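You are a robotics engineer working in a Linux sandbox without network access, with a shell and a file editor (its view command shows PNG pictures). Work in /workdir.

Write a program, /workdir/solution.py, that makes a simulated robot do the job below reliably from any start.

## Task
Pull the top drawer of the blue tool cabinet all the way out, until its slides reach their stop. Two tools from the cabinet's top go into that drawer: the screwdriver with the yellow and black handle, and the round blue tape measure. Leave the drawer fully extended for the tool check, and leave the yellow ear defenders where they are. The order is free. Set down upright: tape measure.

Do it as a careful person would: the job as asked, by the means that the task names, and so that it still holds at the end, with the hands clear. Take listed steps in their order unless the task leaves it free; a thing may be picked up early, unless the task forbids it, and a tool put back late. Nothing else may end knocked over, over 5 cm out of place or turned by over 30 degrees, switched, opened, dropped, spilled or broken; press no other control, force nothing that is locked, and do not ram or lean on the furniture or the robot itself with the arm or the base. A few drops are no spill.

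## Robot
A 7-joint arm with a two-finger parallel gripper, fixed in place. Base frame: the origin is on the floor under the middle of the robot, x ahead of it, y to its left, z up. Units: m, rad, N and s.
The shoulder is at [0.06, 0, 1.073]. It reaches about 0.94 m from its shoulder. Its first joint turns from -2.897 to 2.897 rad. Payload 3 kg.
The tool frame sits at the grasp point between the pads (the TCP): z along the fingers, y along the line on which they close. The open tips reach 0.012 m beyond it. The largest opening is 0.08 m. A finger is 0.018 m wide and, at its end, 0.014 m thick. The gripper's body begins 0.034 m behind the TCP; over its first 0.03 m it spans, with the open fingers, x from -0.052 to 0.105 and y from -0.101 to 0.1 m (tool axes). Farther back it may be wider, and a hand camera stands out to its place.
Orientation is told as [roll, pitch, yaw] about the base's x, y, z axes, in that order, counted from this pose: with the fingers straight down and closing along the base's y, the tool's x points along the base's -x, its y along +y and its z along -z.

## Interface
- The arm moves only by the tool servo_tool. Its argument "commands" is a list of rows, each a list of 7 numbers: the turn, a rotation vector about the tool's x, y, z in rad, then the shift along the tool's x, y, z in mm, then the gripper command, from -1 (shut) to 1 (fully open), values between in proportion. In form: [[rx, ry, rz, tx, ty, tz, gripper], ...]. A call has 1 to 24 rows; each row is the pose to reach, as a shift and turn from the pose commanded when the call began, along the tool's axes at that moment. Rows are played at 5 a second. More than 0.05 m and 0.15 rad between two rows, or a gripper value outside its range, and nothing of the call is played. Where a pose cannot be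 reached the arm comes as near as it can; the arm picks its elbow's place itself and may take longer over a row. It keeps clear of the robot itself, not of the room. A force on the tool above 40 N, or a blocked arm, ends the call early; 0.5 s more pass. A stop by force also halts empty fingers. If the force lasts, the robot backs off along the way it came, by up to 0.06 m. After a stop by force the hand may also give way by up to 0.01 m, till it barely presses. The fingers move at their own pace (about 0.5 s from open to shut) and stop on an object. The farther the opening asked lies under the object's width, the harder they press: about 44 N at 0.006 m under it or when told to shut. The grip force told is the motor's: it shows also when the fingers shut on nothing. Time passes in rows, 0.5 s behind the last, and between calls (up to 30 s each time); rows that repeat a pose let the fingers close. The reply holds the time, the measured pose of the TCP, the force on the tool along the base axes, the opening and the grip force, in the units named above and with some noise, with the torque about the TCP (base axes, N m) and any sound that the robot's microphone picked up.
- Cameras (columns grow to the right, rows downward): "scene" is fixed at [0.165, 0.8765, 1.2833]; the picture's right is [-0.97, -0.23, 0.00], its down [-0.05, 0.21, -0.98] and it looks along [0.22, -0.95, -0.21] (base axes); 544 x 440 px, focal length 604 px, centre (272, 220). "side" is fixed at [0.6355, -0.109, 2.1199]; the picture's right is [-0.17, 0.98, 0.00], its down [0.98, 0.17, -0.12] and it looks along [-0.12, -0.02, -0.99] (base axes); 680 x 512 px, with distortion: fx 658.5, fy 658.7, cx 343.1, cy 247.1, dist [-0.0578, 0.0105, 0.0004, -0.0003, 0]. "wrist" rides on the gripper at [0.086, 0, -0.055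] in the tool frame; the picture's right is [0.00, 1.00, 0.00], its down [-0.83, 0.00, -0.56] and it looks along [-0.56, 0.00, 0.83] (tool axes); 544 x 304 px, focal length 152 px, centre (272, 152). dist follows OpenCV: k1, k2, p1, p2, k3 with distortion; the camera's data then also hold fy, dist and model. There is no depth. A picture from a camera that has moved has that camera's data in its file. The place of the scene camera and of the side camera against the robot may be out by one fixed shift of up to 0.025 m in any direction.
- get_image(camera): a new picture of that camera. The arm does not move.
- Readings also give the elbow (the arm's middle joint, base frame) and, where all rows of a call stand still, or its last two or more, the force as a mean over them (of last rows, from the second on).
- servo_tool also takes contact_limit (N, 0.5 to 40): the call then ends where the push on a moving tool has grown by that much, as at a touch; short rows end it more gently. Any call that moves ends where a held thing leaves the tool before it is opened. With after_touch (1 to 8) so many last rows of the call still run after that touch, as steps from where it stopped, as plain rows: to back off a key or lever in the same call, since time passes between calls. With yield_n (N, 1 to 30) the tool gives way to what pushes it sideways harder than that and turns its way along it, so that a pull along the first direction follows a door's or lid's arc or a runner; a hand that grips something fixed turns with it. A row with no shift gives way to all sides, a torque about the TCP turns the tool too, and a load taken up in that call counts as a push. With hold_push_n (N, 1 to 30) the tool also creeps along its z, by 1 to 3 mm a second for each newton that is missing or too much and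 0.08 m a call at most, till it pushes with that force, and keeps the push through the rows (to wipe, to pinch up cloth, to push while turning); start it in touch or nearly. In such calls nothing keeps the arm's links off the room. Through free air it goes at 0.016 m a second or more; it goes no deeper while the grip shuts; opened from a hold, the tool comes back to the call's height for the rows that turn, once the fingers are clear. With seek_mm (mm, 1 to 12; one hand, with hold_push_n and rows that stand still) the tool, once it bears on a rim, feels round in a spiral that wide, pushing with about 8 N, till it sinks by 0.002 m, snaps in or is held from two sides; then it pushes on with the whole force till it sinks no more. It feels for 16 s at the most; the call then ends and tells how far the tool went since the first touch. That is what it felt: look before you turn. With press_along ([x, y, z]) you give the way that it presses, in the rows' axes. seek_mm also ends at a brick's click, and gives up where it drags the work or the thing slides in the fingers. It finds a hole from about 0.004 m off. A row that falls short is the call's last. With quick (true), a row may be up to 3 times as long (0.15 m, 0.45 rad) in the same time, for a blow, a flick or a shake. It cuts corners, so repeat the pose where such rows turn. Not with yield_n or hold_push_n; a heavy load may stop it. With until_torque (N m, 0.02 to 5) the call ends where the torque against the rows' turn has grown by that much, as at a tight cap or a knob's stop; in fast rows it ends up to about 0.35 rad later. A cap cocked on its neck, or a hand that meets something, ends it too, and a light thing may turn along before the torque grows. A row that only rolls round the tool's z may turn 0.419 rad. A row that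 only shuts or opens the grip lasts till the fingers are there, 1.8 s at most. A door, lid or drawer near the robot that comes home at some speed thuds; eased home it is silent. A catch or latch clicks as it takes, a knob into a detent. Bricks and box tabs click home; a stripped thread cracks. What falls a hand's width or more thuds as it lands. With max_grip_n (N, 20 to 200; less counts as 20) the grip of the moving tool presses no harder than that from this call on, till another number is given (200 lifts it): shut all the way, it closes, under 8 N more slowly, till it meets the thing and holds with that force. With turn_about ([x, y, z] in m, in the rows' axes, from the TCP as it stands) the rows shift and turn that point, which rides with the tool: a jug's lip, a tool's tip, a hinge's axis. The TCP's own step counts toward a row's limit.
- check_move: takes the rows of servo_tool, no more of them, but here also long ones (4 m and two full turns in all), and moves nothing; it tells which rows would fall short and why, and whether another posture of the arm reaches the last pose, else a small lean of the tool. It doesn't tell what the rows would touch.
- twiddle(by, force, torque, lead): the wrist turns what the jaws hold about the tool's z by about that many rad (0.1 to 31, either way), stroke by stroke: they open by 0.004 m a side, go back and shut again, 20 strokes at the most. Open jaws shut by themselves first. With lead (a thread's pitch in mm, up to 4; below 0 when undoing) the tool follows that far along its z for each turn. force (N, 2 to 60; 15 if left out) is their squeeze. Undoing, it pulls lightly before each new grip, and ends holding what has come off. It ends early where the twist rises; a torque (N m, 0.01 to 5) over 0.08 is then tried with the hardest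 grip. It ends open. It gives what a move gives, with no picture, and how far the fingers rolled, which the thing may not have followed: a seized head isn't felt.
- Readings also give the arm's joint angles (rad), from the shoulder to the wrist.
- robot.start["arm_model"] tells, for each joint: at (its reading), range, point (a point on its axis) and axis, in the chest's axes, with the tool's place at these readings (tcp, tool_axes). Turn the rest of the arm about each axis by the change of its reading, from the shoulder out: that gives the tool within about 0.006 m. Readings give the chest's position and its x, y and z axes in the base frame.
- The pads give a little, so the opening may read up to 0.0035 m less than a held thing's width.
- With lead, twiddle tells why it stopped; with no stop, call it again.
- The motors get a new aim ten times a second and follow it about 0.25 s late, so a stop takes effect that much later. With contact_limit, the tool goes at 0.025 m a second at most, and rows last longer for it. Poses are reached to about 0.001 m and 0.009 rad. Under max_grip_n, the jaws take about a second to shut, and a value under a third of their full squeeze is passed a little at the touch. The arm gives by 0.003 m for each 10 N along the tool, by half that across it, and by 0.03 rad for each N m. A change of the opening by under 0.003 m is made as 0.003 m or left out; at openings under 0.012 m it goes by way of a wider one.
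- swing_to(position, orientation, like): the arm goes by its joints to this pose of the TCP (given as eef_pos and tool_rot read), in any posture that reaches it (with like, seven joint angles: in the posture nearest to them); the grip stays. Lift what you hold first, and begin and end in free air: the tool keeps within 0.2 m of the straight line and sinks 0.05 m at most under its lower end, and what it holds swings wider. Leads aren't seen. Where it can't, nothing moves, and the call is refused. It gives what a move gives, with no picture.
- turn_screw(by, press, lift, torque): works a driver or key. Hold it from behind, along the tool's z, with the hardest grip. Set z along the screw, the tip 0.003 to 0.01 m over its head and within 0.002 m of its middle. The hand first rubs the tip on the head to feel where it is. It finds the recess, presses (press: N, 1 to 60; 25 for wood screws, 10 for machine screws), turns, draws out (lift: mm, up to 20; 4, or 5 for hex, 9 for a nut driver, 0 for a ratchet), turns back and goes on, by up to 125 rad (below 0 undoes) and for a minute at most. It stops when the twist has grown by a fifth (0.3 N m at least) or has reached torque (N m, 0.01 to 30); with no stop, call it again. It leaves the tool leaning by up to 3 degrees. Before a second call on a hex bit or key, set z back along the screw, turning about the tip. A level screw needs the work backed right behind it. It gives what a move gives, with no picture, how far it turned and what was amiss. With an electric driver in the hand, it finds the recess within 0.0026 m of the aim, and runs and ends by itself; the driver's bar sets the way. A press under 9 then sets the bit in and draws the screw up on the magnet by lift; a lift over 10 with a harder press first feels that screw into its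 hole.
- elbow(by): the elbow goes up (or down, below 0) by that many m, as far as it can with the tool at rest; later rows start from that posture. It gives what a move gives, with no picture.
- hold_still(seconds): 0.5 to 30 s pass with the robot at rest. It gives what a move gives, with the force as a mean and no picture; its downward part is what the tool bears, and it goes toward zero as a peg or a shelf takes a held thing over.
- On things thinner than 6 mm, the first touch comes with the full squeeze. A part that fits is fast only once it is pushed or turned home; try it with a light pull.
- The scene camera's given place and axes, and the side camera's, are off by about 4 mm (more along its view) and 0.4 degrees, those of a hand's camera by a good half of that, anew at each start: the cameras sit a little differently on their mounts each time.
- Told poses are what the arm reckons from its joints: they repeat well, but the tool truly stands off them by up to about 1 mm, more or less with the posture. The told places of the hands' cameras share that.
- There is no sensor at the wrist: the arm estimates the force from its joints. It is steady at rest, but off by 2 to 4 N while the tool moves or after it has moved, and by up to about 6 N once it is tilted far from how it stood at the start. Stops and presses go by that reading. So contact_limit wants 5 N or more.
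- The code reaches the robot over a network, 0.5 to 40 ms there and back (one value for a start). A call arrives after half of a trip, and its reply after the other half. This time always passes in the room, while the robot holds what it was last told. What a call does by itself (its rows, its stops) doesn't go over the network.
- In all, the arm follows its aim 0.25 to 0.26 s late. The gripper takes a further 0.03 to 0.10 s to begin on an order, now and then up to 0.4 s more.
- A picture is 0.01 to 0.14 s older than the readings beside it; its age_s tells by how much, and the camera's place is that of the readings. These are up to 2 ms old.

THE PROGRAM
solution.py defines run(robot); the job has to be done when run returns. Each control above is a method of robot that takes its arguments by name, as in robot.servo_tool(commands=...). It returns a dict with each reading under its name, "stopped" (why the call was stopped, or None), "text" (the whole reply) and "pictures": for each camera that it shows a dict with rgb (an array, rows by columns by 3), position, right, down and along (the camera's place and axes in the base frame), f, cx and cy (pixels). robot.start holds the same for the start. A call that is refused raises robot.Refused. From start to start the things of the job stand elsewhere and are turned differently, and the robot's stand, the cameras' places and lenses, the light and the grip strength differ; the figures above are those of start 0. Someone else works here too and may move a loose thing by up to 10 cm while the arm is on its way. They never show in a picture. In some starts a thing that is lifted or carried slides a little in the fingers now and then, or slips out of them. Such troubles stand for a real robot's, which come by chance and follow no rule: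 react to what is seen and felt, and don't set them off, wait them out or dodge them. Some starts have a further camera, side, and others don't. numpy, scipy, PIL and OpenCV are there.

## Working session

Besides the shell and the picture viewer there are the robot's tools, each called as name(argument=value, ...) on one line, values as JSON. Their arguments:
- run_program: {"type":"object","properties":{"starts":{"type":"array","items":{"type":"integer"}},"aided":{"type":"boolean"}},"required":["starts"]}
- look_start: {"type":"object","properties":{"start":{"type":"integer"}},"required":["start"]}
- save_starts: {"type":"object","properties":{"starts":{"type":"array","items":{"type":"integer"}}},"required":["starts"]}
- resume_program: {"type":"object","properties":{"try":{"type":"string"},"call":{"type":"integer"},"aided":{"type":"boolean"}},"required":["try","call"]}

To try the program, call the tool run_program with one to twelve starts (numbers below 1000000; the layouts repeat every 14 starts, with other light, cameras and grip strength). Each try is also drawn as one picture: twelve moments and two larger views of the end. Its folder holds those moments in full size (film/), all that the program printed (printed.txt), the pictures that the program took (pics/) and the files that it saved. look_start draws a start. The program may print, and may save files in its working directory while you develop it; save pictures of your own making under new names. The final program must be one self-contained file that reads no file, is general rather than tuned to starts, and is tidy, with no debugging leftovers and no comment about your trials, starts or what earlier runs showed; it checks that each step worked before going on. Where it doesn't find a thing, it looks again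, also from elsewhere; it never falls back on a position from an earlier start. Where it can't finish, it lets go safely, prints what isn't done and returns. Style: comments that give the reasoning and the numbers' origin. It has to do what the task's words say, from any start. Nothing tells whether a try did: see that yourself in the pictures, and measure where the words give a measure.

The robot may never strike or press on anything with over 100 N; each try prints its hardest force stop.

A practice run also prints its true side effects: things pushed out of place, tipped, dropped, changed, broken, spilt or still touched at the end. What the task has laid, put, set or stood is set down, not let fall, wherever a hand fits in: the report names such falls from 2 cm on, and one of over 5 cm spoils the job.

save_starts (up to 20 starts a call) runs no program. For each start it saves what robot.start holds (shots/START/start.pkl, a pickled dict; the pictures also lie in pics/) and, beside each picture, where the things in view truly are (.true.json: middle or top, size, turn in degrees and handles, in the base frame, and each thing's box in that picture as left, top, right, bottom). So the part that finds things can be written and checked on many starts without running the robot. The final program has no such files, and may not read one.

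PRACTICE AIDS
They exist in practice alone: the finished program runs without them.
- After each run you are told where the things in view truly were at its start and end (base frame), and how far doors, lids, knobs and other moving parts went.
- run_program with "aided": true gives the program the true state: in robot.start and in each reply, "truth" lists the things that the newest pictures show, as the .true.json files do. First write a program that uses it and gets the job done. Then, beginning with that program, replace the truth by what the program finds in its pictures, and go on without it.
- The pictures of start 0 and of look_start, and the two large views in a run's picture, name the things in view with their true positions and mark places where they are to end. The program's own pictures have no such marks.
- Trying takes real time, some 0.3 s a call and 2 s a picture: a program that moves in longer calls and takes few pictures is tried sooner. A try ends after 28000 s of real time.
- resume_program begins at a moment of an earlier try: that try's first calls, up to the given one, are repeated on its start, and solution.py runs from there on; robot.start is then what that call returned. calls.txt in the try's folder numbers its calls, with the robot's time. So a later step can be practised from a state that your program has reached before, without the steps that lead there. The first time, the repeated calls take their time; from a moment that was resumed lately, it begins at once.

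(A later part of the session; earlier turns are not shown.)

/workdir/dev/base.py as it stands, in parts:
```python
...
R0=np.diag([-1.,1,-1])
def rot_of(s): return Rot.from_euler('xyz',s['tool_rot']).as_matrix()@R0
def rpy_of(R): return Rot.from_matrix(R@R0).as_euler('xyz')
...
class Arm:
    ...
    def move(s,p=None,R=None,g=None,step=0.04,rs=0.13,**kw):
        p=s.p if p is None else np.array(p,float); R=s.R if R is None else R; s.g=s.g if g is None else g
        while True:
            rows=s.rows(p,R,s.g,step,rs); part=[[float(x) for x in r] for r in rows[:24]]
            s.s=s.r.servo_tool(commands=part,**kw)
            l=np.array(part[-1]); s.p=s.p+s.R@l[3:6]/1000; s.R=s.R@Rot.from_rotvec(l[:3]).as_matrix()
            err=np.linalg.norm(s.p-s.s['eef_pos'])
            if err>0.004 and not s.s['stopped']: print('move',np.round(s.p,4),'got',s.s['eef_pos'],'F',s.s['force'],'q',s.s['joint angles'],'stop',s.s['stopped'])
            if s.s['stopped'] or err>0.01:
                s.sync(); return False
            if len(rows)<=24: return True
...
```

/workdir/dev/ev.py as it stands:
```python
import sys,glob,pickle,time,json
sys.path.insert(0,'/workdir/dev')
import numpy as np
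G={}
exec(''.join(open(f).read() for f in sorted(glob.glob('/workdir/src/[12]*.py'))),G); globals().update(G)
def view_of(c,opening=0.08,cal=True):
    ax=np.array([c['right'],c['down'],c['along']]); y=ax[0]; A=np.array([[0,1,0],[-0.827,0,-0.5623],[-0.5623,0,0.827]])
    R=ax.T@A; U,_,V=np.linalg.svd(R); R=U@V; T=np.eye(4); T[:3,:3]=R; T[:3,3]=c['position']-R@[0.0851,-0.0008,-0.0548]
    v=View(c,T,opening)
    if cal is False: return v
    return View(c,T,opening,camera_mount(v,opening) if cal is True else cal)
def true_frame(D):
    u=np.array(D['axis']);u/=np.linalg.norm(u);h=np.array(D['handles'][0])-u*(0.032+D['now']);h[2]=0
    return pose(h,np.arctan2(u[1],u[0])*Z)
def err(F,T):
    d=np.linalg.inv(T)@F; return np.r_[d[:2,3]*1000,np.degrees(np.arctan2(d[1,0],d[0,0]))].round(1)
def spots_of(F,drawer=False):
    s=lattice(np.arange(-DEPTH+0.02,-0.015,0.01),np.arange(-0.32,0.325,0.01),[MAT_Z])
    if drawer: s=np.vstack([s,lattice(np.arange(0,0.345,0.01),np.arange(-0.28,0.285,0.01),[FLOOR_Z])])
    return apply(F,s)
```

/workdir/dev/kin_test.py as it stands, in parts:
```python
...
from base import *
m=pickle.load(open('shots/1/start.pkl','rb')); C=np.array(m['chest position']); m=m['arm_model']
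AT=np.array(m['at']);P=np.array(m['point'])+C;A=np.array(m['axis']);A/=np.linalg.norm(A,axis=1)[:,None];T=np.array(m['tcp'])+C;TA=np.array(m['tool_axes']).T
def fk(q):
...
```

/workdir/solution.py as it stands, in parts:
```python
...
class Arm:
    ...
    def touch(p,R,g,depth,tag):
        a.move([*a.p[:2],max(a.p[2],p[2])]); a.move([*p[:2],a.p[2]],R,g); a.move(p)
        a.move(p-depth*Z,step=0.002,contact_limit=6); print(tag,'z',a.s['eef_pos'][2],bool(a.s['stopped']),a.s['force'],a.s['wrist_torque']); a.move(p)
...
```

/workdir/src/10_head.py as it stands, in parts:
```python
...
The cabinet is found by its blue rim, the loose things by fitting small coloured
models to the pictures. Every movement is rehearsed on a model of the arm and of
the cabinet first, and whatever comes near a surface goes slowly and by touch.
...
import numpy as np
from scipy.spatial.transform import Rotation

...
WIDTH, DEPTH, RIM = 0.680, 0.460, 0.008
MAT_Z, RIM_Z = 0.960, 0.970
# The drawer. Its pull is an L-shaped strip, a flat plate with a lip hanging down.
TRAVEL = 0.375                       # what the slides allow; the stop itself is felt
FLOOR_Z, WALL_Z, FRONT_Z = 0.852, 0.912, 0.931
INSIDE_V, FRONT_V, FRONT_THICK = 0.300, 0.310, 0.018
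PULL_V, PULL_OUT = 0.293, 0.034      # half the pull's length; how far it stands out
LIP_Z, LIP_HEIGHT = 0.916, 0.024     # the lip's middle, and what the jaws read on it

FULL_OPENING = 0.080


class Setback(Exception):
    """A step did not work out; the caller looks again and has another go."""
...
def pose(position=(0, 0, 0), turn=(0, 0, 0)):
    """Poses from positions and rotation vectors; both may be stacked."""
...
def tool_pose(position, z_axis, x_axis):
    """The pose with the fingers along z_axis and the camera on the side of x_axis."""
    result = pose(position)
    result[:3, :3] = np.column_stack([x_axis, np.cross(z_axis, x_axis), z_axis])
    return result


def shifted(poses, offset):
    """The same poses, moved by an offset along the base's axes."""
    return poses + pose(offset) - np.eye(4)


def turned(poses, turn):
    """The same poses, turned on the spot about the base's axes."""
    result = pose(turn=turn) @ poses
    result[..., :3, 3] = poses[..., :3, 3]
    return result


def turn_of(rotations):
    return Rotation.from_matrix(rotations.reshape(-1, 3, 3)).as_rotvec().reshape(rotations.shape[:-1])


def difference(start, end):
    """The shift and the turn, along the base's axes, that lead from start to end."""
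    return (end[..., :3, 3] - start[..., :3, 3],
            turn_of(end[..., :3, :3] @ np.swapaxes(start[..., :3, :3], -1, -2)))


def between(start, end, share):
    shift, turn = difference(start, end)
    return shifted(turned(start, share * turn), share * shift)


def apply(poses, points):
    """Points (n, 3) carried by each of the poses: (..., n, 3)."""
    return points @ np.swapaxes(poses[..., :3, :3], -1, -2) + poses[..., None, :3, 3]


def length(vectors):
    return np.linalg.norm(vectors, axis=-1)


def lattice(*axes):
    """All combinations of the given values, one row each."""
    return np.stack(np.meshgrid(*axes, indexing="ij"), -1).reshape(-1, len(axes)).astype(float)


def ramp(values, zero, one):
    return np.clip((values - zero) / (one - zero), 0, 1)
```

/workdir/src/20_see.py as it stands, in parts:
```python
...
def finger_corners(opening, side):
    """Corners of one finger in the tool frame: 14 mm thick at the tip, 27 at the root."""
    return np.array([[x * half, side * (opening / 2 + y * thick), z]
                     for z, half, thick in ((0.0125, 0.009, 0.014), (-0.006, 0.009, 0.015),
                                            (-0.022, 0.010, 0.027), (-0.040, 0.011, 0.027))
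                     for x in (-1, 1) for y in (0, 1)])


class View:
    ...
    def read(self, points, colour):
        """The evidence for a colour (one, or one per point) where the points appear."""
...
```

```bash
cd /workdir && cat > src/30_arm.py <<'EOF'


# ---------------------------------------------------------------- the arm

DOWN = np.diag([-1.0, 1, -1, 1])     # the tool's pose at roll, pitch and yaw 0


class Arm:
    """The robot's controls, in terms of poses in the base frame."""

    def __init__(self, robot):
        self.robot, self.jaws = robot, FULL_OPENING
        self._take(robot.start)

    def _take(self, reply):
        self.tool = pose(reply["eef_pos"], Rotation.from_euler("xyz", reply["tool_rot"]).as_rotvec()) @ DOWN
        self.joints, self.opening = np.array(reply["joint angles"]), reply["opening"]
        self.stopped = reply["stopped"]

    def _call(self, control, **arguments):
        try:
            return control(**arguments)
        except self.robot.Refused as refusal:
            raise Setback(f"the robot refused a call ({refusal})") from refusal

    def _rows(self, poses):
        local = np.linalg.inv(self.tool) @ poses
        grip = np.full(len(local), 2 * self.jaws / FULL_OPENING - 1)
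        return np.column_stack([turn_of(local[:, :3, :3]), 1000 * local[:, :3, 3], grip]).tolist()

    def miss(self, target):
        """How far the tool is from a pose; 0.1 rad counts as 0.01 m."""
        shift, turn = difference(self.tool, target)
        return length(shift) + 0.1 * length(turn)

    def travel(self, target, speed, **options):
        """Go straight towards a pose, easing in and out. Tells whether a stop cut it short."""
        shift, turn = difference(self.tool, target)
        # Rows are played 5 a second, may turn 0.15 rad, and easing makes the middle ones 1.5 times as long.
        count = int(1.5 * max(5 * length(shift) / speed, length(turn) / 0.13)) + 1
        times = np.arange(1, count + 1)[:, None] / count
        poses = between(self.tool, target, times ** 2 * (3 - 2 * times))
        for part in np.array_split(poses, (count + 23) // 24):
            self._take(self._call(self.robot.servo_tool, commands=self._rows(part), **options))
            if self.stopped:
                return True
        return False

    def move(self, target, speed=0.2):
        """A movement through free air."""
        if self.travel(target, speed) or self.miss(target) > 0.012:
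            raise Setback(f"the arm did not get where it was sent ({self.stopped})")

    def feel(self, target, limit=6.0, expected=0.0):
        """Creep towards a pose until a touch. Gives the way that is left.

        The force is only estimated and drifts by 4 N, so a stop that leaves more way
        than expected counts only if it comes again at the same place.
        """
        left = np.inf
        for _ in range(8):
            touched = self.travel(target, 0.04, contact_limit=limit)
            before, left = left, length(target[:3, 3] - self.tool[:3, 3])
            if not touched or left < expected + 0.002 or before - left < 0.001:
                break
        return left

    def set_jaws(self, opening):
        self.jaws = opening
        self._take(self._call(self.robot.servo_tool, commands=self._rows(np.array([self.tool] * 2))))

    def grips(self, width):
        """Whether the shut jaws stand on something of about that width."""
        return self.jaws == 0 and abs(self.opening - width) < 0.007

    def swing(self, target, joints):
        orientation = Rotation.from_matrix((target @ DOWN)[:3, :3]).as_euler("xyz")
        self._take(self._call(self.robot.swing_to, position=target[:3, 3].tolist(),
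                              orientation=orientation.tolist(), like=joints.tolist()))
        if self.miss(target) > 0.012:
            raise Setback(f"the arm did not swing to its place ({self.stopped})")

    def can_follow(self, poses):
        """The robot's own verdict on a path; it also knows its stand and its camera mast."""
        reply = self._call(self.robot.check_move, commands=self._rows(np.array(poses)))
        return reply["text"].startswith("every row is in reach")

    def picture(self):
        """A picture is up to 0.14 s old, so the arm comes to rest first."""
        self._take(self._call(self.robot.hold_still, seconds=0.5))
        return self._call(self.robot.get_image, camera="wrist")["pictures"]["wrist"]


class Linkage:
    """The arm's kinematics, for many postures at once."""

    def __init__(self, start):
        model, chest = start["arm_model"], pose(start["chest position"])
        chest[:3, :3] = np.transpose(start["chest axes"])
        self.at = np.array(model["at"])
        self.low, self.high = np.transpose(model["range"])
        self.points = apply(chest, np.array(model["point"]))
        self.axes = np.array(model["axis"]) @ chest[:3, :3].T
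        self.axes /= length(self.axes)[:, None]
        self.tool = pose(model["tcp"], Rotation.from_matrix(np.transpose(model["tool_axes"])).as_rotvec())
        self.tool = chest @ self.tool
        self.shoulder = self.points[1]

    def forward(self, joints):
        """The tool's pose, and each joint's point and axis."""
        link, points, axes = pose(np.zeros((len(joints), 3))), [], []
        for point, axis, angle in zip(self.points, self.axes, (joints - self.at).T[..., None, None]):
            points.append(link[:, :3, :3] @ point + link[:, :3, 3])
            axes.append(link[:, :3, :3] @ axis)
            cross = np.cross(np.eye(3), axis)
            link[:, :3, :3] = link[:, :3, :3] @ (np.eye(3) + np.sin(angle) * cross
                                                 + (1 - np.cos(angle)) * (cross @ cross))
            link[:, :3, 3] = points[-1] - link[:, :3, :3] @ point
        return link @ self.tool, np.stack(points, 1), np.stack(axes, 1)

    def step(self, joints, targets, free=1.0):
        """One step towards the targets by the least joint motion, as the robot's servo takes it."""
        tool, points, axes = self.forward(joints)
        slopes = np.concatenate([np.cross(axes, tool[:, None, :3, 3] - points), axes], -1) * free
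        error = np.hstack(difference(tool, targets))[..., None]
        change = (slopes @ np.linalg.solve(np.swapaxes(slopes, 1, 2) @ slopes + 1e-4 * np.eye(6), error))[..., 0]
        return joints + change / np.maximum(1, abs(change).max(1, keepdims=True) / 0.5)

    def postures(self, targets):
        """Several postures for each target, from elbow left to elbow right, and whose they are.

        The first joint is held in each, which leaves one solution near the first guess.
        """
        owners, swivel, wrist = lattice(range(len(targets)), [0, -0.2, 0.2, -0.45, 0.45, -0.8, 0.8, -1.2, 1.2],
                                        [-1, 1]).T
        owners = owners.astype(int)
        targets = targets[owners]
        x, y, _ = (targets[:, :3, 3] - WRIST * targets[:, :3, 2] - self.shoulder).T
        joints = np.column_stack(np.broadcast_arrays(np.arctan2(y, x) + swivel, 0.5, -swivel, 1.7, wrist, 2.0, -0.8))
        middle = (self.low[6] + self.high[6]) / 2
        for _ in range(16):
            joints = self.step(joints, targets, free=np.arange(7)[:, None] > 0)
            joints[:, 6] = (joints[:, 6] - middle + np.pi) % (2 * np.pi) - np.pi + middle
            joints[:, :6] = np.clip(joints[:, :6], self.low[:6], self.high[:6])
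        distinct = np.unique(np.column_stack([owners, joints.round(1)]), axis=0, return_index=True)[1]
        return joints[distinct], owners[distinct]
EOF
cat > src/40_plan.py <<'EOF'


# ---------------------------------------------------------------- planning

class Scene:
    """What stands in the way, as a height map in the cabinet's frame and the distance to it."""

    CELL, CORNER, SIZE = 0.004, np.array([-0.480, -0.420, 0.850]), (231, 211, 51)

    def __init__(self, frame, extension, points=np.empty((0, 3))):
        """The points lie on the loose things; all under a point counts as filled."""
        self.frame, self.inverse, self.extension = frame, np.linalg.inv(frame), extension
        u, v, z = np.meshgrid(*[c + self.CELL * np.arange(n) for c, n in zip(self.CORNER, self.SIZE)],
                              indexing="ij", sparse=True)

        def box(back, front, side):
            return (u > back - 0.002) & (u < front + 0.002) & (abs(v) < side + 0.002)

        heights = np.select(
            [box(-DEPTH, 0, WIDTH / 2) & ~box(RIM + 0.004 - DEPTH, -RIM - 0.004, WIDTH / 2 - RIM - 0.004),
             box(extension - FRONT_THICK, extension, FRONT_V) | box(extension, extension + PULL_OUT, PULL_V),
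             box(0, extension, FRONT_V) & (abs(v) > INSIDE_V - 0.002),
             box(-DEPTH, 0, BAR_V) & (abs(v) > WIDTH / 2)],
            [RIM_Z, FRONT_Z, WALL_Z, BAR_Z])[..., 0]
        cells = np.clip(self._cells(points).round().astype(int), 0, np.subtract(self.SIZE, 1))
        np.maximum.at(heights, (cells[:, 0], cells[:, 1]), points[:, 2])
        self.field = ndimage.distance_transform_edt(z > heights[..., None] + 0.003, self.CELL).astype(np.float32)

    def _cells(self, points):
        return (apply(self.inverse, points) - self.CORNER) / self.CELL

    def distance(self, points):
        """To the nearest obstacle. The mat and the drawer's floor are none."""
        cells = self._cells(points)
        within = np.clip(cells, 0, np.subtract(self.SIZE, 1))
        return np.hypot(ndimage.map_coordinates(self.field, np.moveaxis(within, -1, 0), order=1),
                        self.CELL * length(cells - within))

    def floor(self, points):
        """The height of the mat or the drawer's floor under the points."""
        u, v, _ = np.moveaxis(apply(self.inverse, points), -1, 0)
        return np.where(u < 0, MAT_Z, FLOOR_Z) * ((u > -DEPTH) & (u < self.extension) & (abs(v) < WIDTH / 2))

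    def room(self, centres, radii):
        """The least gap round a set of balls. Heights are well known, so a floor's gap counts fourfold."""
        return np.minimum(self.distance(centres) - radii,
                          4 * (centres[..., 2] - radii - self.floor(centres))).min(-1)


def balls(points, radius=0.0):
    return np.column_stack([points, np.broadcast_to(radius, len(points))])


# The gripper's body as the robot's description and touches on the mat give it: the palm,
# behind it the wider part with the camera, and the arm's last link with its knob.
BODY = np.vstack([balls(lattice(np.linspace(-0.028, 0.028, 5), np.linspace(-0.097, 0.097, 13), [-0.039]), 0.005),
                  balls(lattice([-0.048, 0.048, 0.066, 0.084, 0.101], np.linspace(-0.097, 0.097, 13), [-0.054]), 0.005),
                  balls([(0, 0, -0.11), (0, 0, -0.16), (0, 0, -WRIST), (-0.042, -0.042, -0.125), (0.08, 0, -0.08)],
                        [0.05, 0.05, 0.06, 0.035, 0.03])])


def hand(*openings):
    """The gripper as balls in the tool frame, with the fingers at each of the openings."""
    fingers = [finger_corners(opening, side) for opening in openings for side in (-1, 1)]
    return np.vstack([BODY] + [balls(np.vstack([corners, corners[:4].mean(0)])) for corners in fingers])


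BARRED = 100.0


def shy(value, least, ample):
    """The cost of a margin: nothing when it is ample, 1 at the least allowed, and barred below."""
    return ((ample - np.minimum(value, ample)) / (ample - least)) ** 2 + BARRED * (value < least)


def cheapest(costs, count):
    """The indices of the lowest costs that are not barred."""
    order = np.argsort(costs)[:count]
    return order[costs[order] < BARRED]


# spins: turns of the hand about the thing's z that bring the jaws across it; width: what the
# jaws read on it; alongs, raises: where the TCP may be from its origin, the best place first.
Grip = namedtuple("Grip", "spins width opening alongs raises")
# The palm, 34 mm behind the TCP, has to clear the tape measure's top; the finger tips have to
# stay off the floor beside the screwdriver, and may have to stay above the rim.
BY_FACES = Grip((0, np.pi), 0.032, 0.062, [0], [0.010, 0.016])
BY_ENDS = Grip((-np.pi / 2, np.pi / 2), 0.069, FULL_OPENING, [0], [0.006])
BY_HANDLE = Grip((0, np.pi), 0.032, 0.051, [0.006, -0.012, 0.020], [0.002, 0.005, 0.008])

Pull = namedtuple("Pull", "joints hover before grasp")
Transfer = namedtuple("Transfer", "joints hover grip grasp held lift over place")

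STANDOFF = 0.085    # before and after a grasp: the finger tips then clear even the ear defenders


class Planner:
    """Chooses among ways of doing a step by rehearsing them on the arm's model."""

    def __init__(self, arm, linkage):
        self.arm, self.linkage = arm, linkage
        self.random = np.random.default_rng(0)

    def overreach(self, poses):
        """How much farther out the wrist is than the arm reaches in comfort, and which way that is."""
        outward = poses[..., :3, 3] - WRIST * poses[..., :3, 2] - self.linkage.shoulder
        # With the elbow still bent by 0.8 rad the arm spans 0.68 m; the last link adds 0.088.
        reach = np.sqrt(np.maximum(0.68 ** 2 - outward[..., 2] ** 2, 0.01)) + 0.085
        outward = outward * (1, 1, 0)
        return length(outward) - reach, outward / length(outward)[..., None]

    def aloft(self, poses):
        """The poses raised to where a swing, which may sink 0.05 m, clears the ear defenders (1.042)."""
        lowest = apply(poses, hand(FULL_OPENING)[:, :3])[..., 2].min(-1)
        poses = shifted(poses, np.maximum(1.12 - lowest, 0)[..., None] * Z)
        excess, outward = self.overreach(poses)
        return shifted(poses, -np.maximum(excess, 0)[..., None] * outward)

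    def strain(self, scene, joints, targets=None, load=None):
        """The cost of postures. The load is what rides with the tool; with none only the first link counts."""
        linkage = self.linkage
        tool, points, axes = linkage.forward(joints)
        shoulder, elbow, wrist = points[:, 1], points[:, 3], points[:, 4]
        margins = np.minimum(joints - linkage.low, linkage.high - joints)
        cost = shy(margins, 0.1, 0.6).sum(1) + shy(joints[:, 3], 0.58, 1.0) / 2
        cost += ramp(elbow[:, 2] - shoulder[:, 2], 0.25, -0.05) ** 2
        if targets is not None:
            shift, turn = difference(tool, targets)
            cost += BARRED * (length(shift) + 0.1 * length(turn) > 0.004)
        # The robot's stand and camera mast, seen from above, reach 0.25 m back from the shoulder.
        ends = np.stack([wrist, tool[:, :3, 3]], 1) - shoulder[:, None]
        cost += shy(np.hypot(ends[..., 0] - np.clip(ends[..., 0], -0.25, 0), ends[..., 1]).min(1), 0.19, 0.32)
        # The first link bulges to one side at the drawer's height, and the drawer may end close to it.
        bulge = shoulder - 0.022 * axes[:, 1] - 0.15 * Z
        cost += 3 * shy(scene.distance(bulge[:, None])[:, 0] - 0.056, -0.003, 0.012)
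        if load is not None:
            limb = np.stack([elbow, (elbow + wrist) / 2, wrist + 0.06 * axes[:, 5], wrist - 0.06 * axes[:, 5]], 1)
            cost += shy(scene.room(limb, 0.065), 0.005, 0.05)
            cost += 2 * shy(scene.room(apply(tool, load[:, :3]), load[:, 3]), 0.0015, 0.022)
        return cost

    def rehearse(self, scene, joints, start, end, load):
        """The postures at the end of a straight movement, and its cost: the worst moment and the joints' way."""
        shift, turn = difference(start, end)
        count = int(max(length(shift).max() / 0.03, length(turn).max() / 0.15)) + 1
        worst, way = 0, 0
        for share in np.arange(1, count + 1) / count:
            targets = shifted(turned(start, share * turn), share * shift)
            before, joints = joints, self.linkage.step(self.linkage.step(joints, targets), targets)
            worst = np.maximum(worst, self.strain(scene, joints, targets, load))
            way = way + length(joints - before)
        return joints, worst + 0.2 * way

    def swing_cost(self, scene, joints):
        """A swing from where the arm stands, taken as even turns of all joints."""
        change, load = joints - self.arm.joints, hand(FULL_OPENING)[::3]
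        strains = [self.strain(scene, self.arm.joints + share * change, load=load) for share in (0.2, 0.4, 0.6, 0.8)]
        return np.minimum(np.max(strains, 0), 10) / 2 + 0.1 * length(change)

    def viewpoints(self, scene, target, height, bearing):
        """Poses and postures that show a point from that height, best with the camera off towards the bearing."""
        sides, leans = lattice(np.arange(16) * np.pi / 8, [0.2, 0.45, 0.8, 1.2]).T
        # The camera is 0.085 m beside and 0.055 m above the TCP and looks across the fingers.
        poses = pose(target, (sides + np.pi)[:, None] * Z) @ DOWN @ pose(
            np.column_stack(np.broadcast_arrays(height * leans - 0.085, 0, 0.055 - height)))
        joints, owners = self.linkage.postures(poses)
        costs = (self.strain(scene, joints, poses[owners], BODY[::3])
                 + (3 * (1 - np.cos(sides - bearing)) + 4 * (leans - 0.45) ** 2)[owners])
        best = cheapest(costs, 100)
        order = best[cheapest(costs[best] + self.swing_cost(scene, joints[best]), 100)] if len(best) else best
        return [(poses[owners[i]], joints[i]) for i in self._first_of_each(order, owners)]

    @staticmethod
    def _first_of_each(order, owners):
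        return order[np.sort(np.unique(owners[order], return_index=True)[1])]

    def pulls(self, scene, opened):
        """Ways to pinch the pull's lip, the jaws one above the other, and draw it out; the best first."""
        frame, outward = scene.frame, scene.frame[:3, 0]
        along, yaw, side = lattice(np.linspace(-0.24, 0.24, 9), [-0.3, 0, 0.3], [-1, 1]).T
        level = np.array([tool_pose((0, 0, 0), -X, sign * Y) for sign in side])
        # With the TCP on the lip, 4 mm inside the pull's edge, the pads have 8 mm to spare each way.
        places = np.column_stack(np.broadcast_arrays(scene.extension + PULL_OUT - 0.004, along, LIP_Z))
        grasps = frame @ pose(places, yaw[:, None] * Z) @ level
        joints, owners = self.linkage.postures(grasps)
        costs = self.strain(scene, joints, grasps[owners], BODY) + (8 * along ** 2 + 3 * yaw ** 2)[owners]
        best = cheapest(costs, 400)
        if not len(best):
            return []
        joints, owners, costs, grasps = joints[best], owners[best], costs[best], grasps[owners[best]]
        before = shifted(grasps, 0.05 * outward)
        hover = self.aloft(before)
        out = shifted(grasps, (TRAVEL - scene.extension) * outward)
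        after = shifted(out, 0.04 * outward)
        start, costs = self._chain(joints, costs, grasps, [(scene, before, BODY), (scene, hover, hand(0.06))])
        _, costs = self._chain(joints, costs, grasps,
                               [(opened, out, None), (opened, after, BODY), (opened, self.aloft(after), BODY)])
        order = cheapest(costs + self.swing_cost(scene, start), len(costs))
        return [Pull(start[i], hover[i], before[i], grasps[i]) for i in self._first_of_each(order, owners)]

    def _chain(self, joints, costs, start, legs):
        for scene, end, load in legs:
            joints, cost = self.rehearse(scene, joints, start, end, load)
            start, costs = end, costs + cost
        return joints, costs

    def grasps(self, scene, thing, grip):
        """Grasps of a thing where it lies: postures, poses, the thing's pose in the hand, costs.

        The hand may pitch freely about the jaws' line. For reach or room it may also
        roll a little, and then the thing rolls along as the jaws shut.
        """
        spin, pitch, roll, along, rise = lattice(grip.spins, np.arange(24) * np.pi / 12,
                                                 [0, -0.12, 0.12, -0.24, 0.24], grip.alongs, grip.raises).T[..., None]
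        across = pose(along * X, spin * Z)
        fingers = DOWN @ pose(turn=pitch * Y) @ pose(-rise * Z)
        poses, upright = thing @ across @ pose(turn=roll * X) @ fingers, across @ fingers
        tilts = np.arccos(np.clip([-poses[:, 2, 2], -upright[:, 2, 2]], -1, 1))
        costs = (2 * (tilts ** 2).sum(0) + BARRED * (tilts.max(0) > 1.06)
                 + (5 * abs(roll) + 30 * abs(along - grip.alongs[0]) + 120 * (rise - grip.raises[0]))[:, 0])
        load = hand(grip.opening, grip.width)
        room = scene.room(apply(poses, load[:, :3]), load[:, 3])
        best = cheapest(costs + 6 * shy(room, 0.0015, 0.015) + 40 * np.maximum(self.overreach(poses)[0], 0), 40)
        if not len(best):
            raise Setback("there is no room for the fingers")
        joints, owners = self.linkage.postures(poses[best])
        owners = best[owners]
        costs = costs[owners] + 4 * shy(room[owners], 0.0015, 0.015) + self.strain(scene, joints, poses[owners], load)
        best = cheapest(costs, 150)
        if not len(best):
            raise Setback("no grasp is within reach")
        return joints[best], poses[owners[best]], np.linalg.inv(upright[owners[best]]), costs[best]

    def goals(self, scene, shape):
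        """Poses in which the thing stands free in the drawer, and their costs."""
        u, v, yaw = lattice(np.arange(0.04, scene.extension - 0.04, 0.015), np.arange(-0.27, 0.271, 0.015),
                            np.arange(24) * np.pi / 12).T
        poses = scene.frame @ pose(np.column_stack([u, v, np.full_like(u, FLOOR_Z)]), yaw[:, None] * Z) @ shape.rests[0]
        points = apply(poses, shape.coarse.points)
        costs = 3 * shy(scene.distance(points).min(-1), 0.010, 0.035) + BARRED * (scene.floor(points) != FLOOR_Z).any(-1)
        best = cheapest(costs, len(costs))
        if not len(best):
            raise Setback("there is no room in the drawer")
        return poses[best], costs[best]

    def transfers(self, scene, shape, thing):
        """Ways to take a thing from where it lies and stand it in the drawer; the best first."""
        on_face = abs(thing[2, 1]) > 0.7
        grip = BY_HANDLE if shape is SCREWDRIVER else BY_ENDS if on_face else BY_FACES
        empty, gripping = hand(grip.opening), hand(grip.width)
        joints, grasps, helds, costs = self.grasps(scene, thing, grip)
        above = grasps @ pose(-STANDOFF * Z)
        hovers = self.aloft(above)
        starts, costs = self._chain(joints, costs, grasps, [(scene, above, empty), (scene, hovers, empty)])
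        costs = costs + self.swing_cost(scene, starts)

        # Grasps and goals are paired at random and sifted by what is quick to tell.
        goals, goal_costs = self.goals(scene, shape)
        g, p = self.random.integers(len(grasps), size=40000), self.random.integers(len(goals), size=40000)
        places = goals[p] @ np.linalg.inv(helds[g])
        shift, turn = difference(grasps[g], places)
        pair_costs = costs[g] + goal_costs[p]
        rough = pair_costs + 2 * length(shift) + 0.3 * length(turn) + 60 * np.maximum(self.overreach(places)[0], 0)
        best = cheapest(rough + self.random.gumbel(0, 0.5, len(rough)), 6000)
        room = scene.room(apply(places[best], empty[:, :3]), empty[:, 3])
        best = best[cheapest(rough[best] + 4 * shy(room, 0.005, 0.022) + self.random.gumbel(0, 0.3, len(best)), 150)]
        if not len(best):
            raise Setback("there is no room for the hand in the drawer")

        # A thing is carried as low as its way allows, so that a slip does little harm.
        best, lifts = lattice(best, [0.03, 0.06, 0.11]).T
        best = best.astype(int)
        g, places, costs = g[best], places[best], pair_costs[best] + 12 * lifts
        lifted = shifted(grasps[g], lifts[:, None] * Z)
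        over = shifted(places, (lifts[:, None] + scene.floor(thing[None, :3, 3]) - FLOOR_Z) * Z)
        away = places @ pose(-STANDOFF * Z)
        _, costs = self._chain(joints[g], costs, grasps[g],
                               [(scene, lifted, gripping), (scene, over, gripping), (scene, places, gripping),
                                (scene, away, empty), (scene, self.aloft(away), empty)])
        carried = between(lifted, over, np.linspace(0, 1, 30)[:, None, None]) @ helds[g]
        costs += 4 * shy(scene.room(apply(carried, shape.coarse.points), 0).min(0), 0.008, 0.025)
        return [Transfer(starts[g[i]], hovers[g[i]], grip, grasps[g[i]], helds[g[i]], lifts[i], over[i], places[i])
                for i in self._first_of_each(cheapest(costs, len(costs)), g)]
EOF
python - <<'EOF'
s=open('/workdir/src/10_head.py').read()
s=s.replace("from scipy.spatial.transform import Rotation","from scipy import ndimage\nfrom scipy.spatial.transform import Rotation")
s=s.replace("MAT_Z, RIM_Z = 0.960, 0.970\n","MAT_Z, RIM_Z = 0.960, 0.970\nBAR_V, BAR_Z = 0.410, 0.900          # the push bar on its side\n")
s=s.replace("FULL_OPENING = 0.080\n","FULL_OPENING = 0.080\nWRIST = 0.207                        # from the TCP back to the wrist's axis\n")
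s=s.replace("""    result = pose(turn=turn) @ poses
    result[..., :3, 3] = poses[..., :3, 3]""","""    result = pose(turn=turn) @ poses
    result[..., :3, 3] = poses[..., :3, 3]""")
open('/workdir/src/10_head.py','w').write(s)
EOF
cd dev && sed -i 's/\[12\]\*.py/[1234]*.py/' ev.py && cat > p1.py <<'EOF'
from ev import *
import types
np.set_printoptions(precision=2,suppress=True,linewidth=200)
def layout(i):
    th={}
    for k in (i,i+14,i+28):
        for f in glob.glob(f'/workdir/shots/{k}/pics/*.true.json'):
            for t in json.load(open(f))['things']: th.setdefault(t['name'],t)
    s=pickle.load(open(f'/workdir/shots/{i}/start.pkl','rb')); F=true_frame(th['top tool cabinet drawer']); P={}
    t=th['tape measure']; P[TAPE]=pose(t['centre'],np.radians(t['yaw'])*Z)
    t=th['flat screwdriver']; P[SCREWDRIVER]=pose(t['handles'][0],np.radians(t['yaw'])*Z)
    if 'ear defenders' in th: t=th['ear defenders']; P[DEFENDERS]=pose(t['centre'],np.radians(t['yaw'])*Z)@pose((0,-0.05,0))
    return s,F,P
def contents(F): return apply(F,np.vstack([lattice(u+np.arange(-0.016,0.017,0.004),np.arange(-0.005,0.205,0.004),[FLOOR_Z+0.033]) for u in (0.094,0.164,0.234)]))
def uv(F,T): d=np.linalg.inv(F)@T; return np.r_[d[:3,3],np.arctan2(d[1,0],d[0,0])]
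if __name__=='__main__':
  for i in map(int,sys.argv[1:]):
    s,F,P=layout(i); arm=types.SimpleNamespace(joints=np.array(s['joint angles'])); L=Linkage(s); pl=Planner(arm,L)
    pts=lambda ex=None:[apply(p,sh.fine.points) for sh,p in P.items() if sh is not ex]
    t0=time.time(); A=Scene(F,0,np.vstack(pts())); B=Scene(F,TRAVEL,np.vstack(pts())); t1=time.time()
    print('==',i,'robot at',apply(np.linalg.inv(F),L.shoulder[None])[0],round(t1-t0,1))
    c=apply(F,np.array([[-0.23,0,MAT_Z]]))[0]; b=np.arctan2(*(L.shoulder-c)[1::-1]); vp=pl.viewpoints(A,c,0.33,b+0.6); t2=time.time(); print(' view',len(vp),uv(F,vp[0][0]),vp[0][1],round(t2-t1,1)); arm.joints=vp[0][1]
    pu=pl.pulls(A,B); t3=time.time(); print(' pull',len(pu),round(t3-t2,1))
    for p in pu[:2]: print('   ',uv(F,p.grasp),p.joints)
    arm.joints=pl.viewpoints(B,c,0.33,b+0.6)[0][1]
    for sh in (TAPE,SCREWDRIVER):
        t0=time.time(); S=Scene(F,TRAVEL,np.vstack(pts(sh)+[contents(F)]))
        try: tr=pl.transfers(S,sh,P[sh])
        except Setback as e: print('  ',sh.name,e); continue
        print(' ',sh.name,uv(F,P[sh]),len(tr),round(time.time()-t0,1))
        if tr:
            p=tr[0]; print('    grasp',(np.linalg.inv(P[sh])@p.grasp)[:3,2],(np.linalg.inv(P[sh])@p.grasp)[:3,3]*1000,'lift',p.lift,'goal',uv(F,p.place@p.held),p.joints); P[sh]=p.place@p.held
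EOF
time python p1.py 0 1 2 3 4 5 6 7 8 9 10 11 12 13
```

```text
== 0 robot at [0.5  0.31 1.07] 0.4
 view 10 [-0.1   0.13  1.23  0.79] [-0.29  0.25 -0.24  1.33  0.06  1.57 -0.53] 0.1
 pull 34 0.4
    [ 0.03 -0.06  0.92  1.57] [-0.77 -0.42  0.82  2.37 -1.8   0.77  0.73]
    [ 0.03 -0.06  0.92 -1.57] [-0.77 -0.42  0.82  2.37 -1.8   0.77 -2.41]
  tape measure [-0.23  0.21  0.99 -1.55] 18 2.1
    grasp [ 0.  0. -1.] [ 0. -0. 10.] lift 0.06 goal [ 0.16 -0.22  0.89 -1.31] [-0.85  0.55  0.3   1.16 -0.16  1.46 -1.38]
  screwdriver [-0.24  0.1   0.97 -2.86] 47 1.7
    grasp [ 0.  0. -1.] [-12.   0.   2.] lift 0.06 goal [ 0.13 -0.09  0.87 -1.83] [-0.51  0.53 -0.    1.16  0.    1.45 -0.  ]
== 1 robot at [0.48 0.4  1.07] 0.3
 view 9 [-0.16  0.17  1.23  1.18] [ 0.35  0.51  0.    0.93 -0.    1.7  -0.83] 0.1
 pull 42 0.5
    [ 0.03 -0.06  0.92  1.57] [ 1.11 -0.07 -0.01  2.18 -1.82  1.18  0.59]
    [ 0.03 -0.06  0.92 -1.57] [ 1.11 -0.07 -0.01  2.18 -1.82  1.18 -2.55]
  tape measure [-0.26  0.1   0.99 -3.07] 23 1.9
    grasp [ 0.26  0.   -0.97] [-2.59  0.    9.66] lift 0.06 goal [ 0.13 -0.21  0.89 -2.36] [ 0.41  0.55 -0.01  1.2  -0.09  1.15  0.37]
  screwdriver [-0.15  0.3   0.98 -2.34] 62 1.8
    grasp [ 0.  0. -1.] [20.  0.  2.] lift 0.06 goal [ 0.22 -0.09  0.87 -1.57] [ 0.38  0.31 -0.24  1.51  0.08  1.33 -0.67]
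== 2 robot at [0.5  0.31 1.07] 0.3
 view 10 [-0.1   0.13  1.23  0.79] [-0.29  0.25 -0.24  1.33  0.06  1.57 -0.53] 0.1
 pull 34 0.5
    [ 0.03 -0.06  0.92  1.57] [-0.77 -0.42  0.82  2.37 -1.8   0.77  0.73]
    [ 0.03 -0.06  0.92 -1.57] [-0.77 -0.42  0.82  2.37 -1.8   0.77 -2.41]
  tape measure [-0.07 -0.    0.99 -2.84] 31 1.8
    grasp [ 0.  0. -1.] [ 0.  0. 10.] lift 0.06 goal [ 0.11 -0.18  0.89 -2.88] [-0.74  0.3   0.54  1.55 -0.16  1.33  0.3 ]
  screwdriver [-0.31  0.24  0.97 -1.29] 34 2.0
    grasp [-0.   -0.12 -0.99] [6.   0.96 7.94] lift 0.03 goal [ 0.16 -0.09  0.87  0.52] [-0.7   0.52  0.    1.19  0.02  1.31  1.37]
== 3 robot at [0.15 0.66 1.07] 0.3
 view 13 [-0.23  0.18  1.23  1.57] [ 0.12  0.17 -0.    1.42 -0.    1.54 -0.67] 0.1
 pull 20 0.4
    [ 0.03  0.18  0.92 -1.27] [ 1.25 -0.28 -0.15  2.41 -1.59  1.61 -2.58]
    [0.03 0.24 0.92 1.57] [ 1.29 -0.25 -0.11  2.38 -1.37  1.92  0.6 ]
  tape measure [-0.13  0.14  0.99  1.68] 33 2.0
    grasp [ 0.  0. -1.] [ 0. -0. 10.] lift 0.06 goal [ 0.21 -0.07  0.89  2.09] [ 0.5   0.09 -0.21  1.8   0.02  1.25 -0.61]
  screwdriver [-0.37  0.04  0.97  1.61] 0 1.0
== 4 robot at [0.43 0.4  1.07] 0.3
 view 13 [-0.16  0.17  1.23  1.18] [ 0.38  0.28 -0.    1.28  0.    1.58 -0.8 ] 0.1
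 pull 42 0.5
    [ 0.03 -0.06  0.92  1.57] [ 1.21 -0.13  0.01  2.25 -1.76  1.27  0.58]
    [ 0.03 -0.06  0.92 -1.57] [ 1.45 -0.13 -0.22  2.25 -1.78  1.3  -2.56]
  tape measure [-0.32  0.2   0.99 -0.58] 27 2.0
    grasp [-0.26  0.   -0.97] [2.59 0.   9.66] lift 0.06 goal [ 0.13 -0.16  0.89  0.  ] [ 0.33  0.54 -0.01  1.19 -0.21  1.25 -2.19]
  screwdriver [-0.12  0.2   0.97 -1.06] 65 1.6
    grasp [ 0.  0. -1.] [6. 0. 2.] lift 0.06 goal [ 0.23 -0.1   0.87  3.14] [ 0.35  0.07 -0.    1.82  0.    1.25 -1.72]
== 5 robot at [0.48 0.3  1.07] 0.3
 view 11 [-0.1   0.13  1.23  0.79] [ 0.49  0.17 -0.23  1.43  0.04  1.54 -0.52] 0.1
 pull 0 0.5
  tape measure [-0.06  0.07  0.99  1.88] 12 2.1
    grasp [ 0.  0. -1.] [ 0.  0. 10.] lift 0.06 goal [ 0.18 -0.07  0.89 -2.88] [-0.86  0.64  1.58  1.75 -0.64  1.43 -1.06]
  screwdriver [-0.18  0.27  0.97 -2.67] 18 1.5
    grasp [ 0.  0. -1.] [ 6. -0.  8.] lift 0.06 goal [ 0.19 -0.2   0.87  2.36] [-0.75  0.6   1.1   1.4  -0.53  1.46 -0.14]
== 6 robot at [0.33 0.5  1.07] 0.4
 view 13 [-0.21  0.06  1.23  1.18] [ 0.69  0.59 -0.    0.8   0.    1.75 -0.49] 0.1
 pull 42 0.5
    [0.03 0.   0.92 1.57] [ 1.67 -0.08 -0.2   2.2  -1.63  1.5   0.55]
    [0.03 0.06 0.92 1.57] [ 1.64 -0.26 -0.17  2.39 -1.66  1.51  0.56]
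  tape measure [-0.11 -0.08  0.99  0.66] 26 1.9
    grasp [ 0.  0. -1.] [ 0.  0. 10.] lift 0.06 goal [ 0.19 -0.18  0.89  1.31] [ 0.92  0.53 -0.    1.16 -0.    1.45  0.25]
  screwdriver [-0.2   0.09  0.97 -2.72] 67 1.7
    grasp [ 0.  0. -1.] [ 6. -0.  2.] lift 0.06 goal [ 0.13 -0.07  0.87 -1.57] [ 1.11  0.42 -0.57  1.41  0.23  1.38  0.11]
== 7 robot at [0.48 0.35 1.07] 0.3
 view 10 [-0.16  0.17  1.23  1.18] [ 0.08  0.43  0.29  1.07 -0.12  1.66 -0.84] 0.1
 pull 36 0.5
    [ 0.03 -0.06  0.92  1.57] [ 1.06 -0.2  -0.01  2.32 -1.86  1.14  0.62]
    [ 0.03 -0.06  0.92 -1.57] [ 1.06 -0.2  -0.01  2.32 -1.86  1.14 -2.53]
  tape measure [-0.16  0.08  0.99 -1.38] 22 1.9
    grasp [ 0.  0. -1.] [ 0.  0. 10.] lift 0.06 goal [ 0.13 -0.21  0.89 -1.57] [ 0.21  0.47  0.26  1.28 -0.12  1.41 -1.3 ]
  screwdriver [-0.25  0.17  0.97  3.11] 68 1.6
    grasp [ 0.  0. -1.] [6. 0. 2.] lift 0.06 goal [ 0.21 -0.09  0.87 -1.57] [ 0.23  0.53 -0.    1.16  0.    1.45  0.27]
== 8 robot at [0.48 0.35 1.07] 0.4
 view 10 [-0.16  0.17  1.23  1.18] [ 0.28  0.42 -0.    1.07 -0.    1.65 -0.9 ] 0.1
 pull 36 0.5
    [ 0.03 -0.06  0.92  1.57] [ 1.06 -0.2  -0.01  2.32 -1.86  1.14  0.62]
    [ 0.03 -0.06  0.92 -1.57] [ 1.06 -0.2  -0.01  2.32 -1.86  1.14 -2.53]
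  tape measure [-0.14  0.17  0.99  0.58] 28 2.0
    grasp [ 0.  0. -1.] [ 0.  0. 10.] lift 0.06 goal [ 0.16 -0.13  0.89  1.31] [ 0.28  0.28 -0.    1.54 -0.    1.32 -0.3 ]
  screwdriver [-0.03  0.25  0.97 -1.57] 15 0.9
    grasp [ 0.    0.24 -0.97] [ 6.   -1.9   7.77] lift 0.06 goal [ 0.21 -0.22  0.87  1.31] [-0.27  0.12  0.48  1.7  -0.01  1.57 -1.36]
== 9 robot at [0.48 0.4  1.07] 0.3
 view 9 [-0.16  0.17  1.23  1.18] [ 0.35  0.51 -0.    0.93 -0.    1.7  -0.83] 0.1
 pull 42 0.4
    [ 0.03 -0.06  0.92  1.57] [ 1.11 -0.07 -0.01  2.18 -1.82  1.18  0.59]
    [ 0.03 -0.06  0.92 -1.57] [ 1.11 -0.07 -0.01  2.18 -1.82  1.18 -2.55]
  tape measure [-0.31  0.3   0.99 -0.28] 19 2.1
    grasp [-0.26  0.   -0.97] [2.59 0.   9.66] lift 0.06 goal [ 0.07 -0.1   0.89  0.  ] [ 0.17  0.55 -0.01  1.2  -0.12  1.16  0.47]
  screwdriver [-0.1   0.12  0.97 -1.78] 68 1.9
    grasp [ 0.  0. -1.] [6. 0. 2.] lift 0.06 goal [ 0.22 -0.07  0.87 -1.05] [ 0.92  0.3  -0.54  1.56  0.16  1.33 -1.01]
== 10 robot at [0.48 0.35 1.07] 0.4
 view 10 [-0.16  0.17  1.23  1.18] [ 0.28  0.42 -0.    1.07  0.    1.65 -0.9 ] 0.1
 pull 36 0.5
    [ 0.03 -0.06  0.92  1.57] [ 1.06 -0.2  -0.01  2.32 -1.86  1.14  0.62]
    [ 0.03 -0.06  0.92 -1.57] [ 1.06 -0.2  -0.01  2.32 -1.86  1.14 -2.53]
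  tape measure [-0.33  0.14  0.99 -0.94] 15 2.1
    grasp [-0.26 -0.23 -0.94] [2.59 2.3  9.38] lift 0.06 goal [ 0.13 -0.15  0.89  0.26] [ 0.32  0.54 -0.02  1.21 -0.19  1.09 -1.8 ]
  screwdriver [-0.1   0.05  0.97 -2.88] 81 1.7
    grasp [ 0.  0. -1.] [ 6. -0.  5.] lift 0.06 goal [ 0.24 -0.07  0.87  3.14] [ 0.68  0.33 -0.24  1.48  0.08  1.34  0.17]
== 11 robot at [0.25 0.56 1.07] 0.3
 view 14 [-0.23  0.06  1.23  1.57] [ 0.02  0.53  0.    0.89 -0.    1.72 -0.77] 0.1
 pull 36 0.4
    [0.03 0.06 0.92 1.57] [ 1.06 -0.09 -0.17  2.21 -1.53  1.66  0.56]
    [0.03 0.12 0.92 1.57] [ 1.05 -0.27 -0.14  2.4  -1.53  1.7   0.57]
  tape measure [-0.37  0.2   0.99 -0.73] 33 1.9
    grasp [ 0.  0. -1.] [ 0.  0. 10.] lift 0.06 goal [ 0.14 -0.07  0.89  0.  ] [-0.08  0.54 -0.27  1.17  0.14  1.45 -1.95]
  screwdriver [-0.1  -0.03  0.97  1.34] 56 1.5
    grasp [ 0.26 -0.   -0.97] [ 4.71 -0.    4.83] lift 0.06 goal [ 0.26 -0.13  0.87  3.14] [ 0.47  0.58 -0.3   1.06  0.07  1.77 -0.35]
== 12 robot at [0.49 0.29 1.07] 0.4
 view 10 [-0.16  0.17  1.24  1.18] [-1.38  0.4   0.    1.1  -0.    1.64 -0.99] 0.1
 pull 0 0.5
  tape measure [-0.35  0.15  0.99 -1.5 ] 1 1.9
    grasp [ 0.26 -0.23 -0.94] [-4.14  3.67 15.01] lift 0.03 goal [ 0.13 -0.1   0.89  1.57] [-1.96  0.63  0.71  1.2  -0.17  1.17 -1.46]
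  screwdriver [-0.23  0.19  0.97 -0.44] 28 1.4
    grasp [ 0.  0. -1.] [20. -0.  5.] lift 0.06 goal [ 0.19 -0.21  0.87  1.57] [-2.13  0.86  1.28  1.16 -0.82  1.63 -2.2 ]
== 13 robot at [0.43 0.35 1.07] 0.3
 view 15 [-0.19  0.04  1.23  0.79] [ 0.46  0.53  0.    0.89 -0.    1.72 -0.32] 0.1
 pull 36 0.4
    [ 0.03 -0.06  0.92  1.57] [ 0.19 -0.43  0.85  2.38 -1.63  0.93  0.63]
    [ 0.03 -0.06  0.92 -1.57] [ 0.19 -0.43  0.85  2.38 -1.63  0.93 -2.51]
  tape measure [-0.1   0.    0.99 -2.46] 25 1.6
    grasp [ 0.  0. -1.] [-0. -0. 10.] lift 0.06 goal [ 0.14 -0.16  0.89 -1.83] [ 0.58  0.23 -0.    1.6   0.    1.3  -0.1 ]
  screwdriver [-0.32  0.19  0.97 -0.1 ] 37 1.2
    grasp [ 0.  0. -1.] [6. 0. 2.] lift 0.06 goal [ 0.22 -0.07  0.87 -2.88] [ 0.22  0.53  0.    1.16 -0.    1.45 -2.82]
real	1m3.238s
user	0m56.341s
sys	0m7.078s
```

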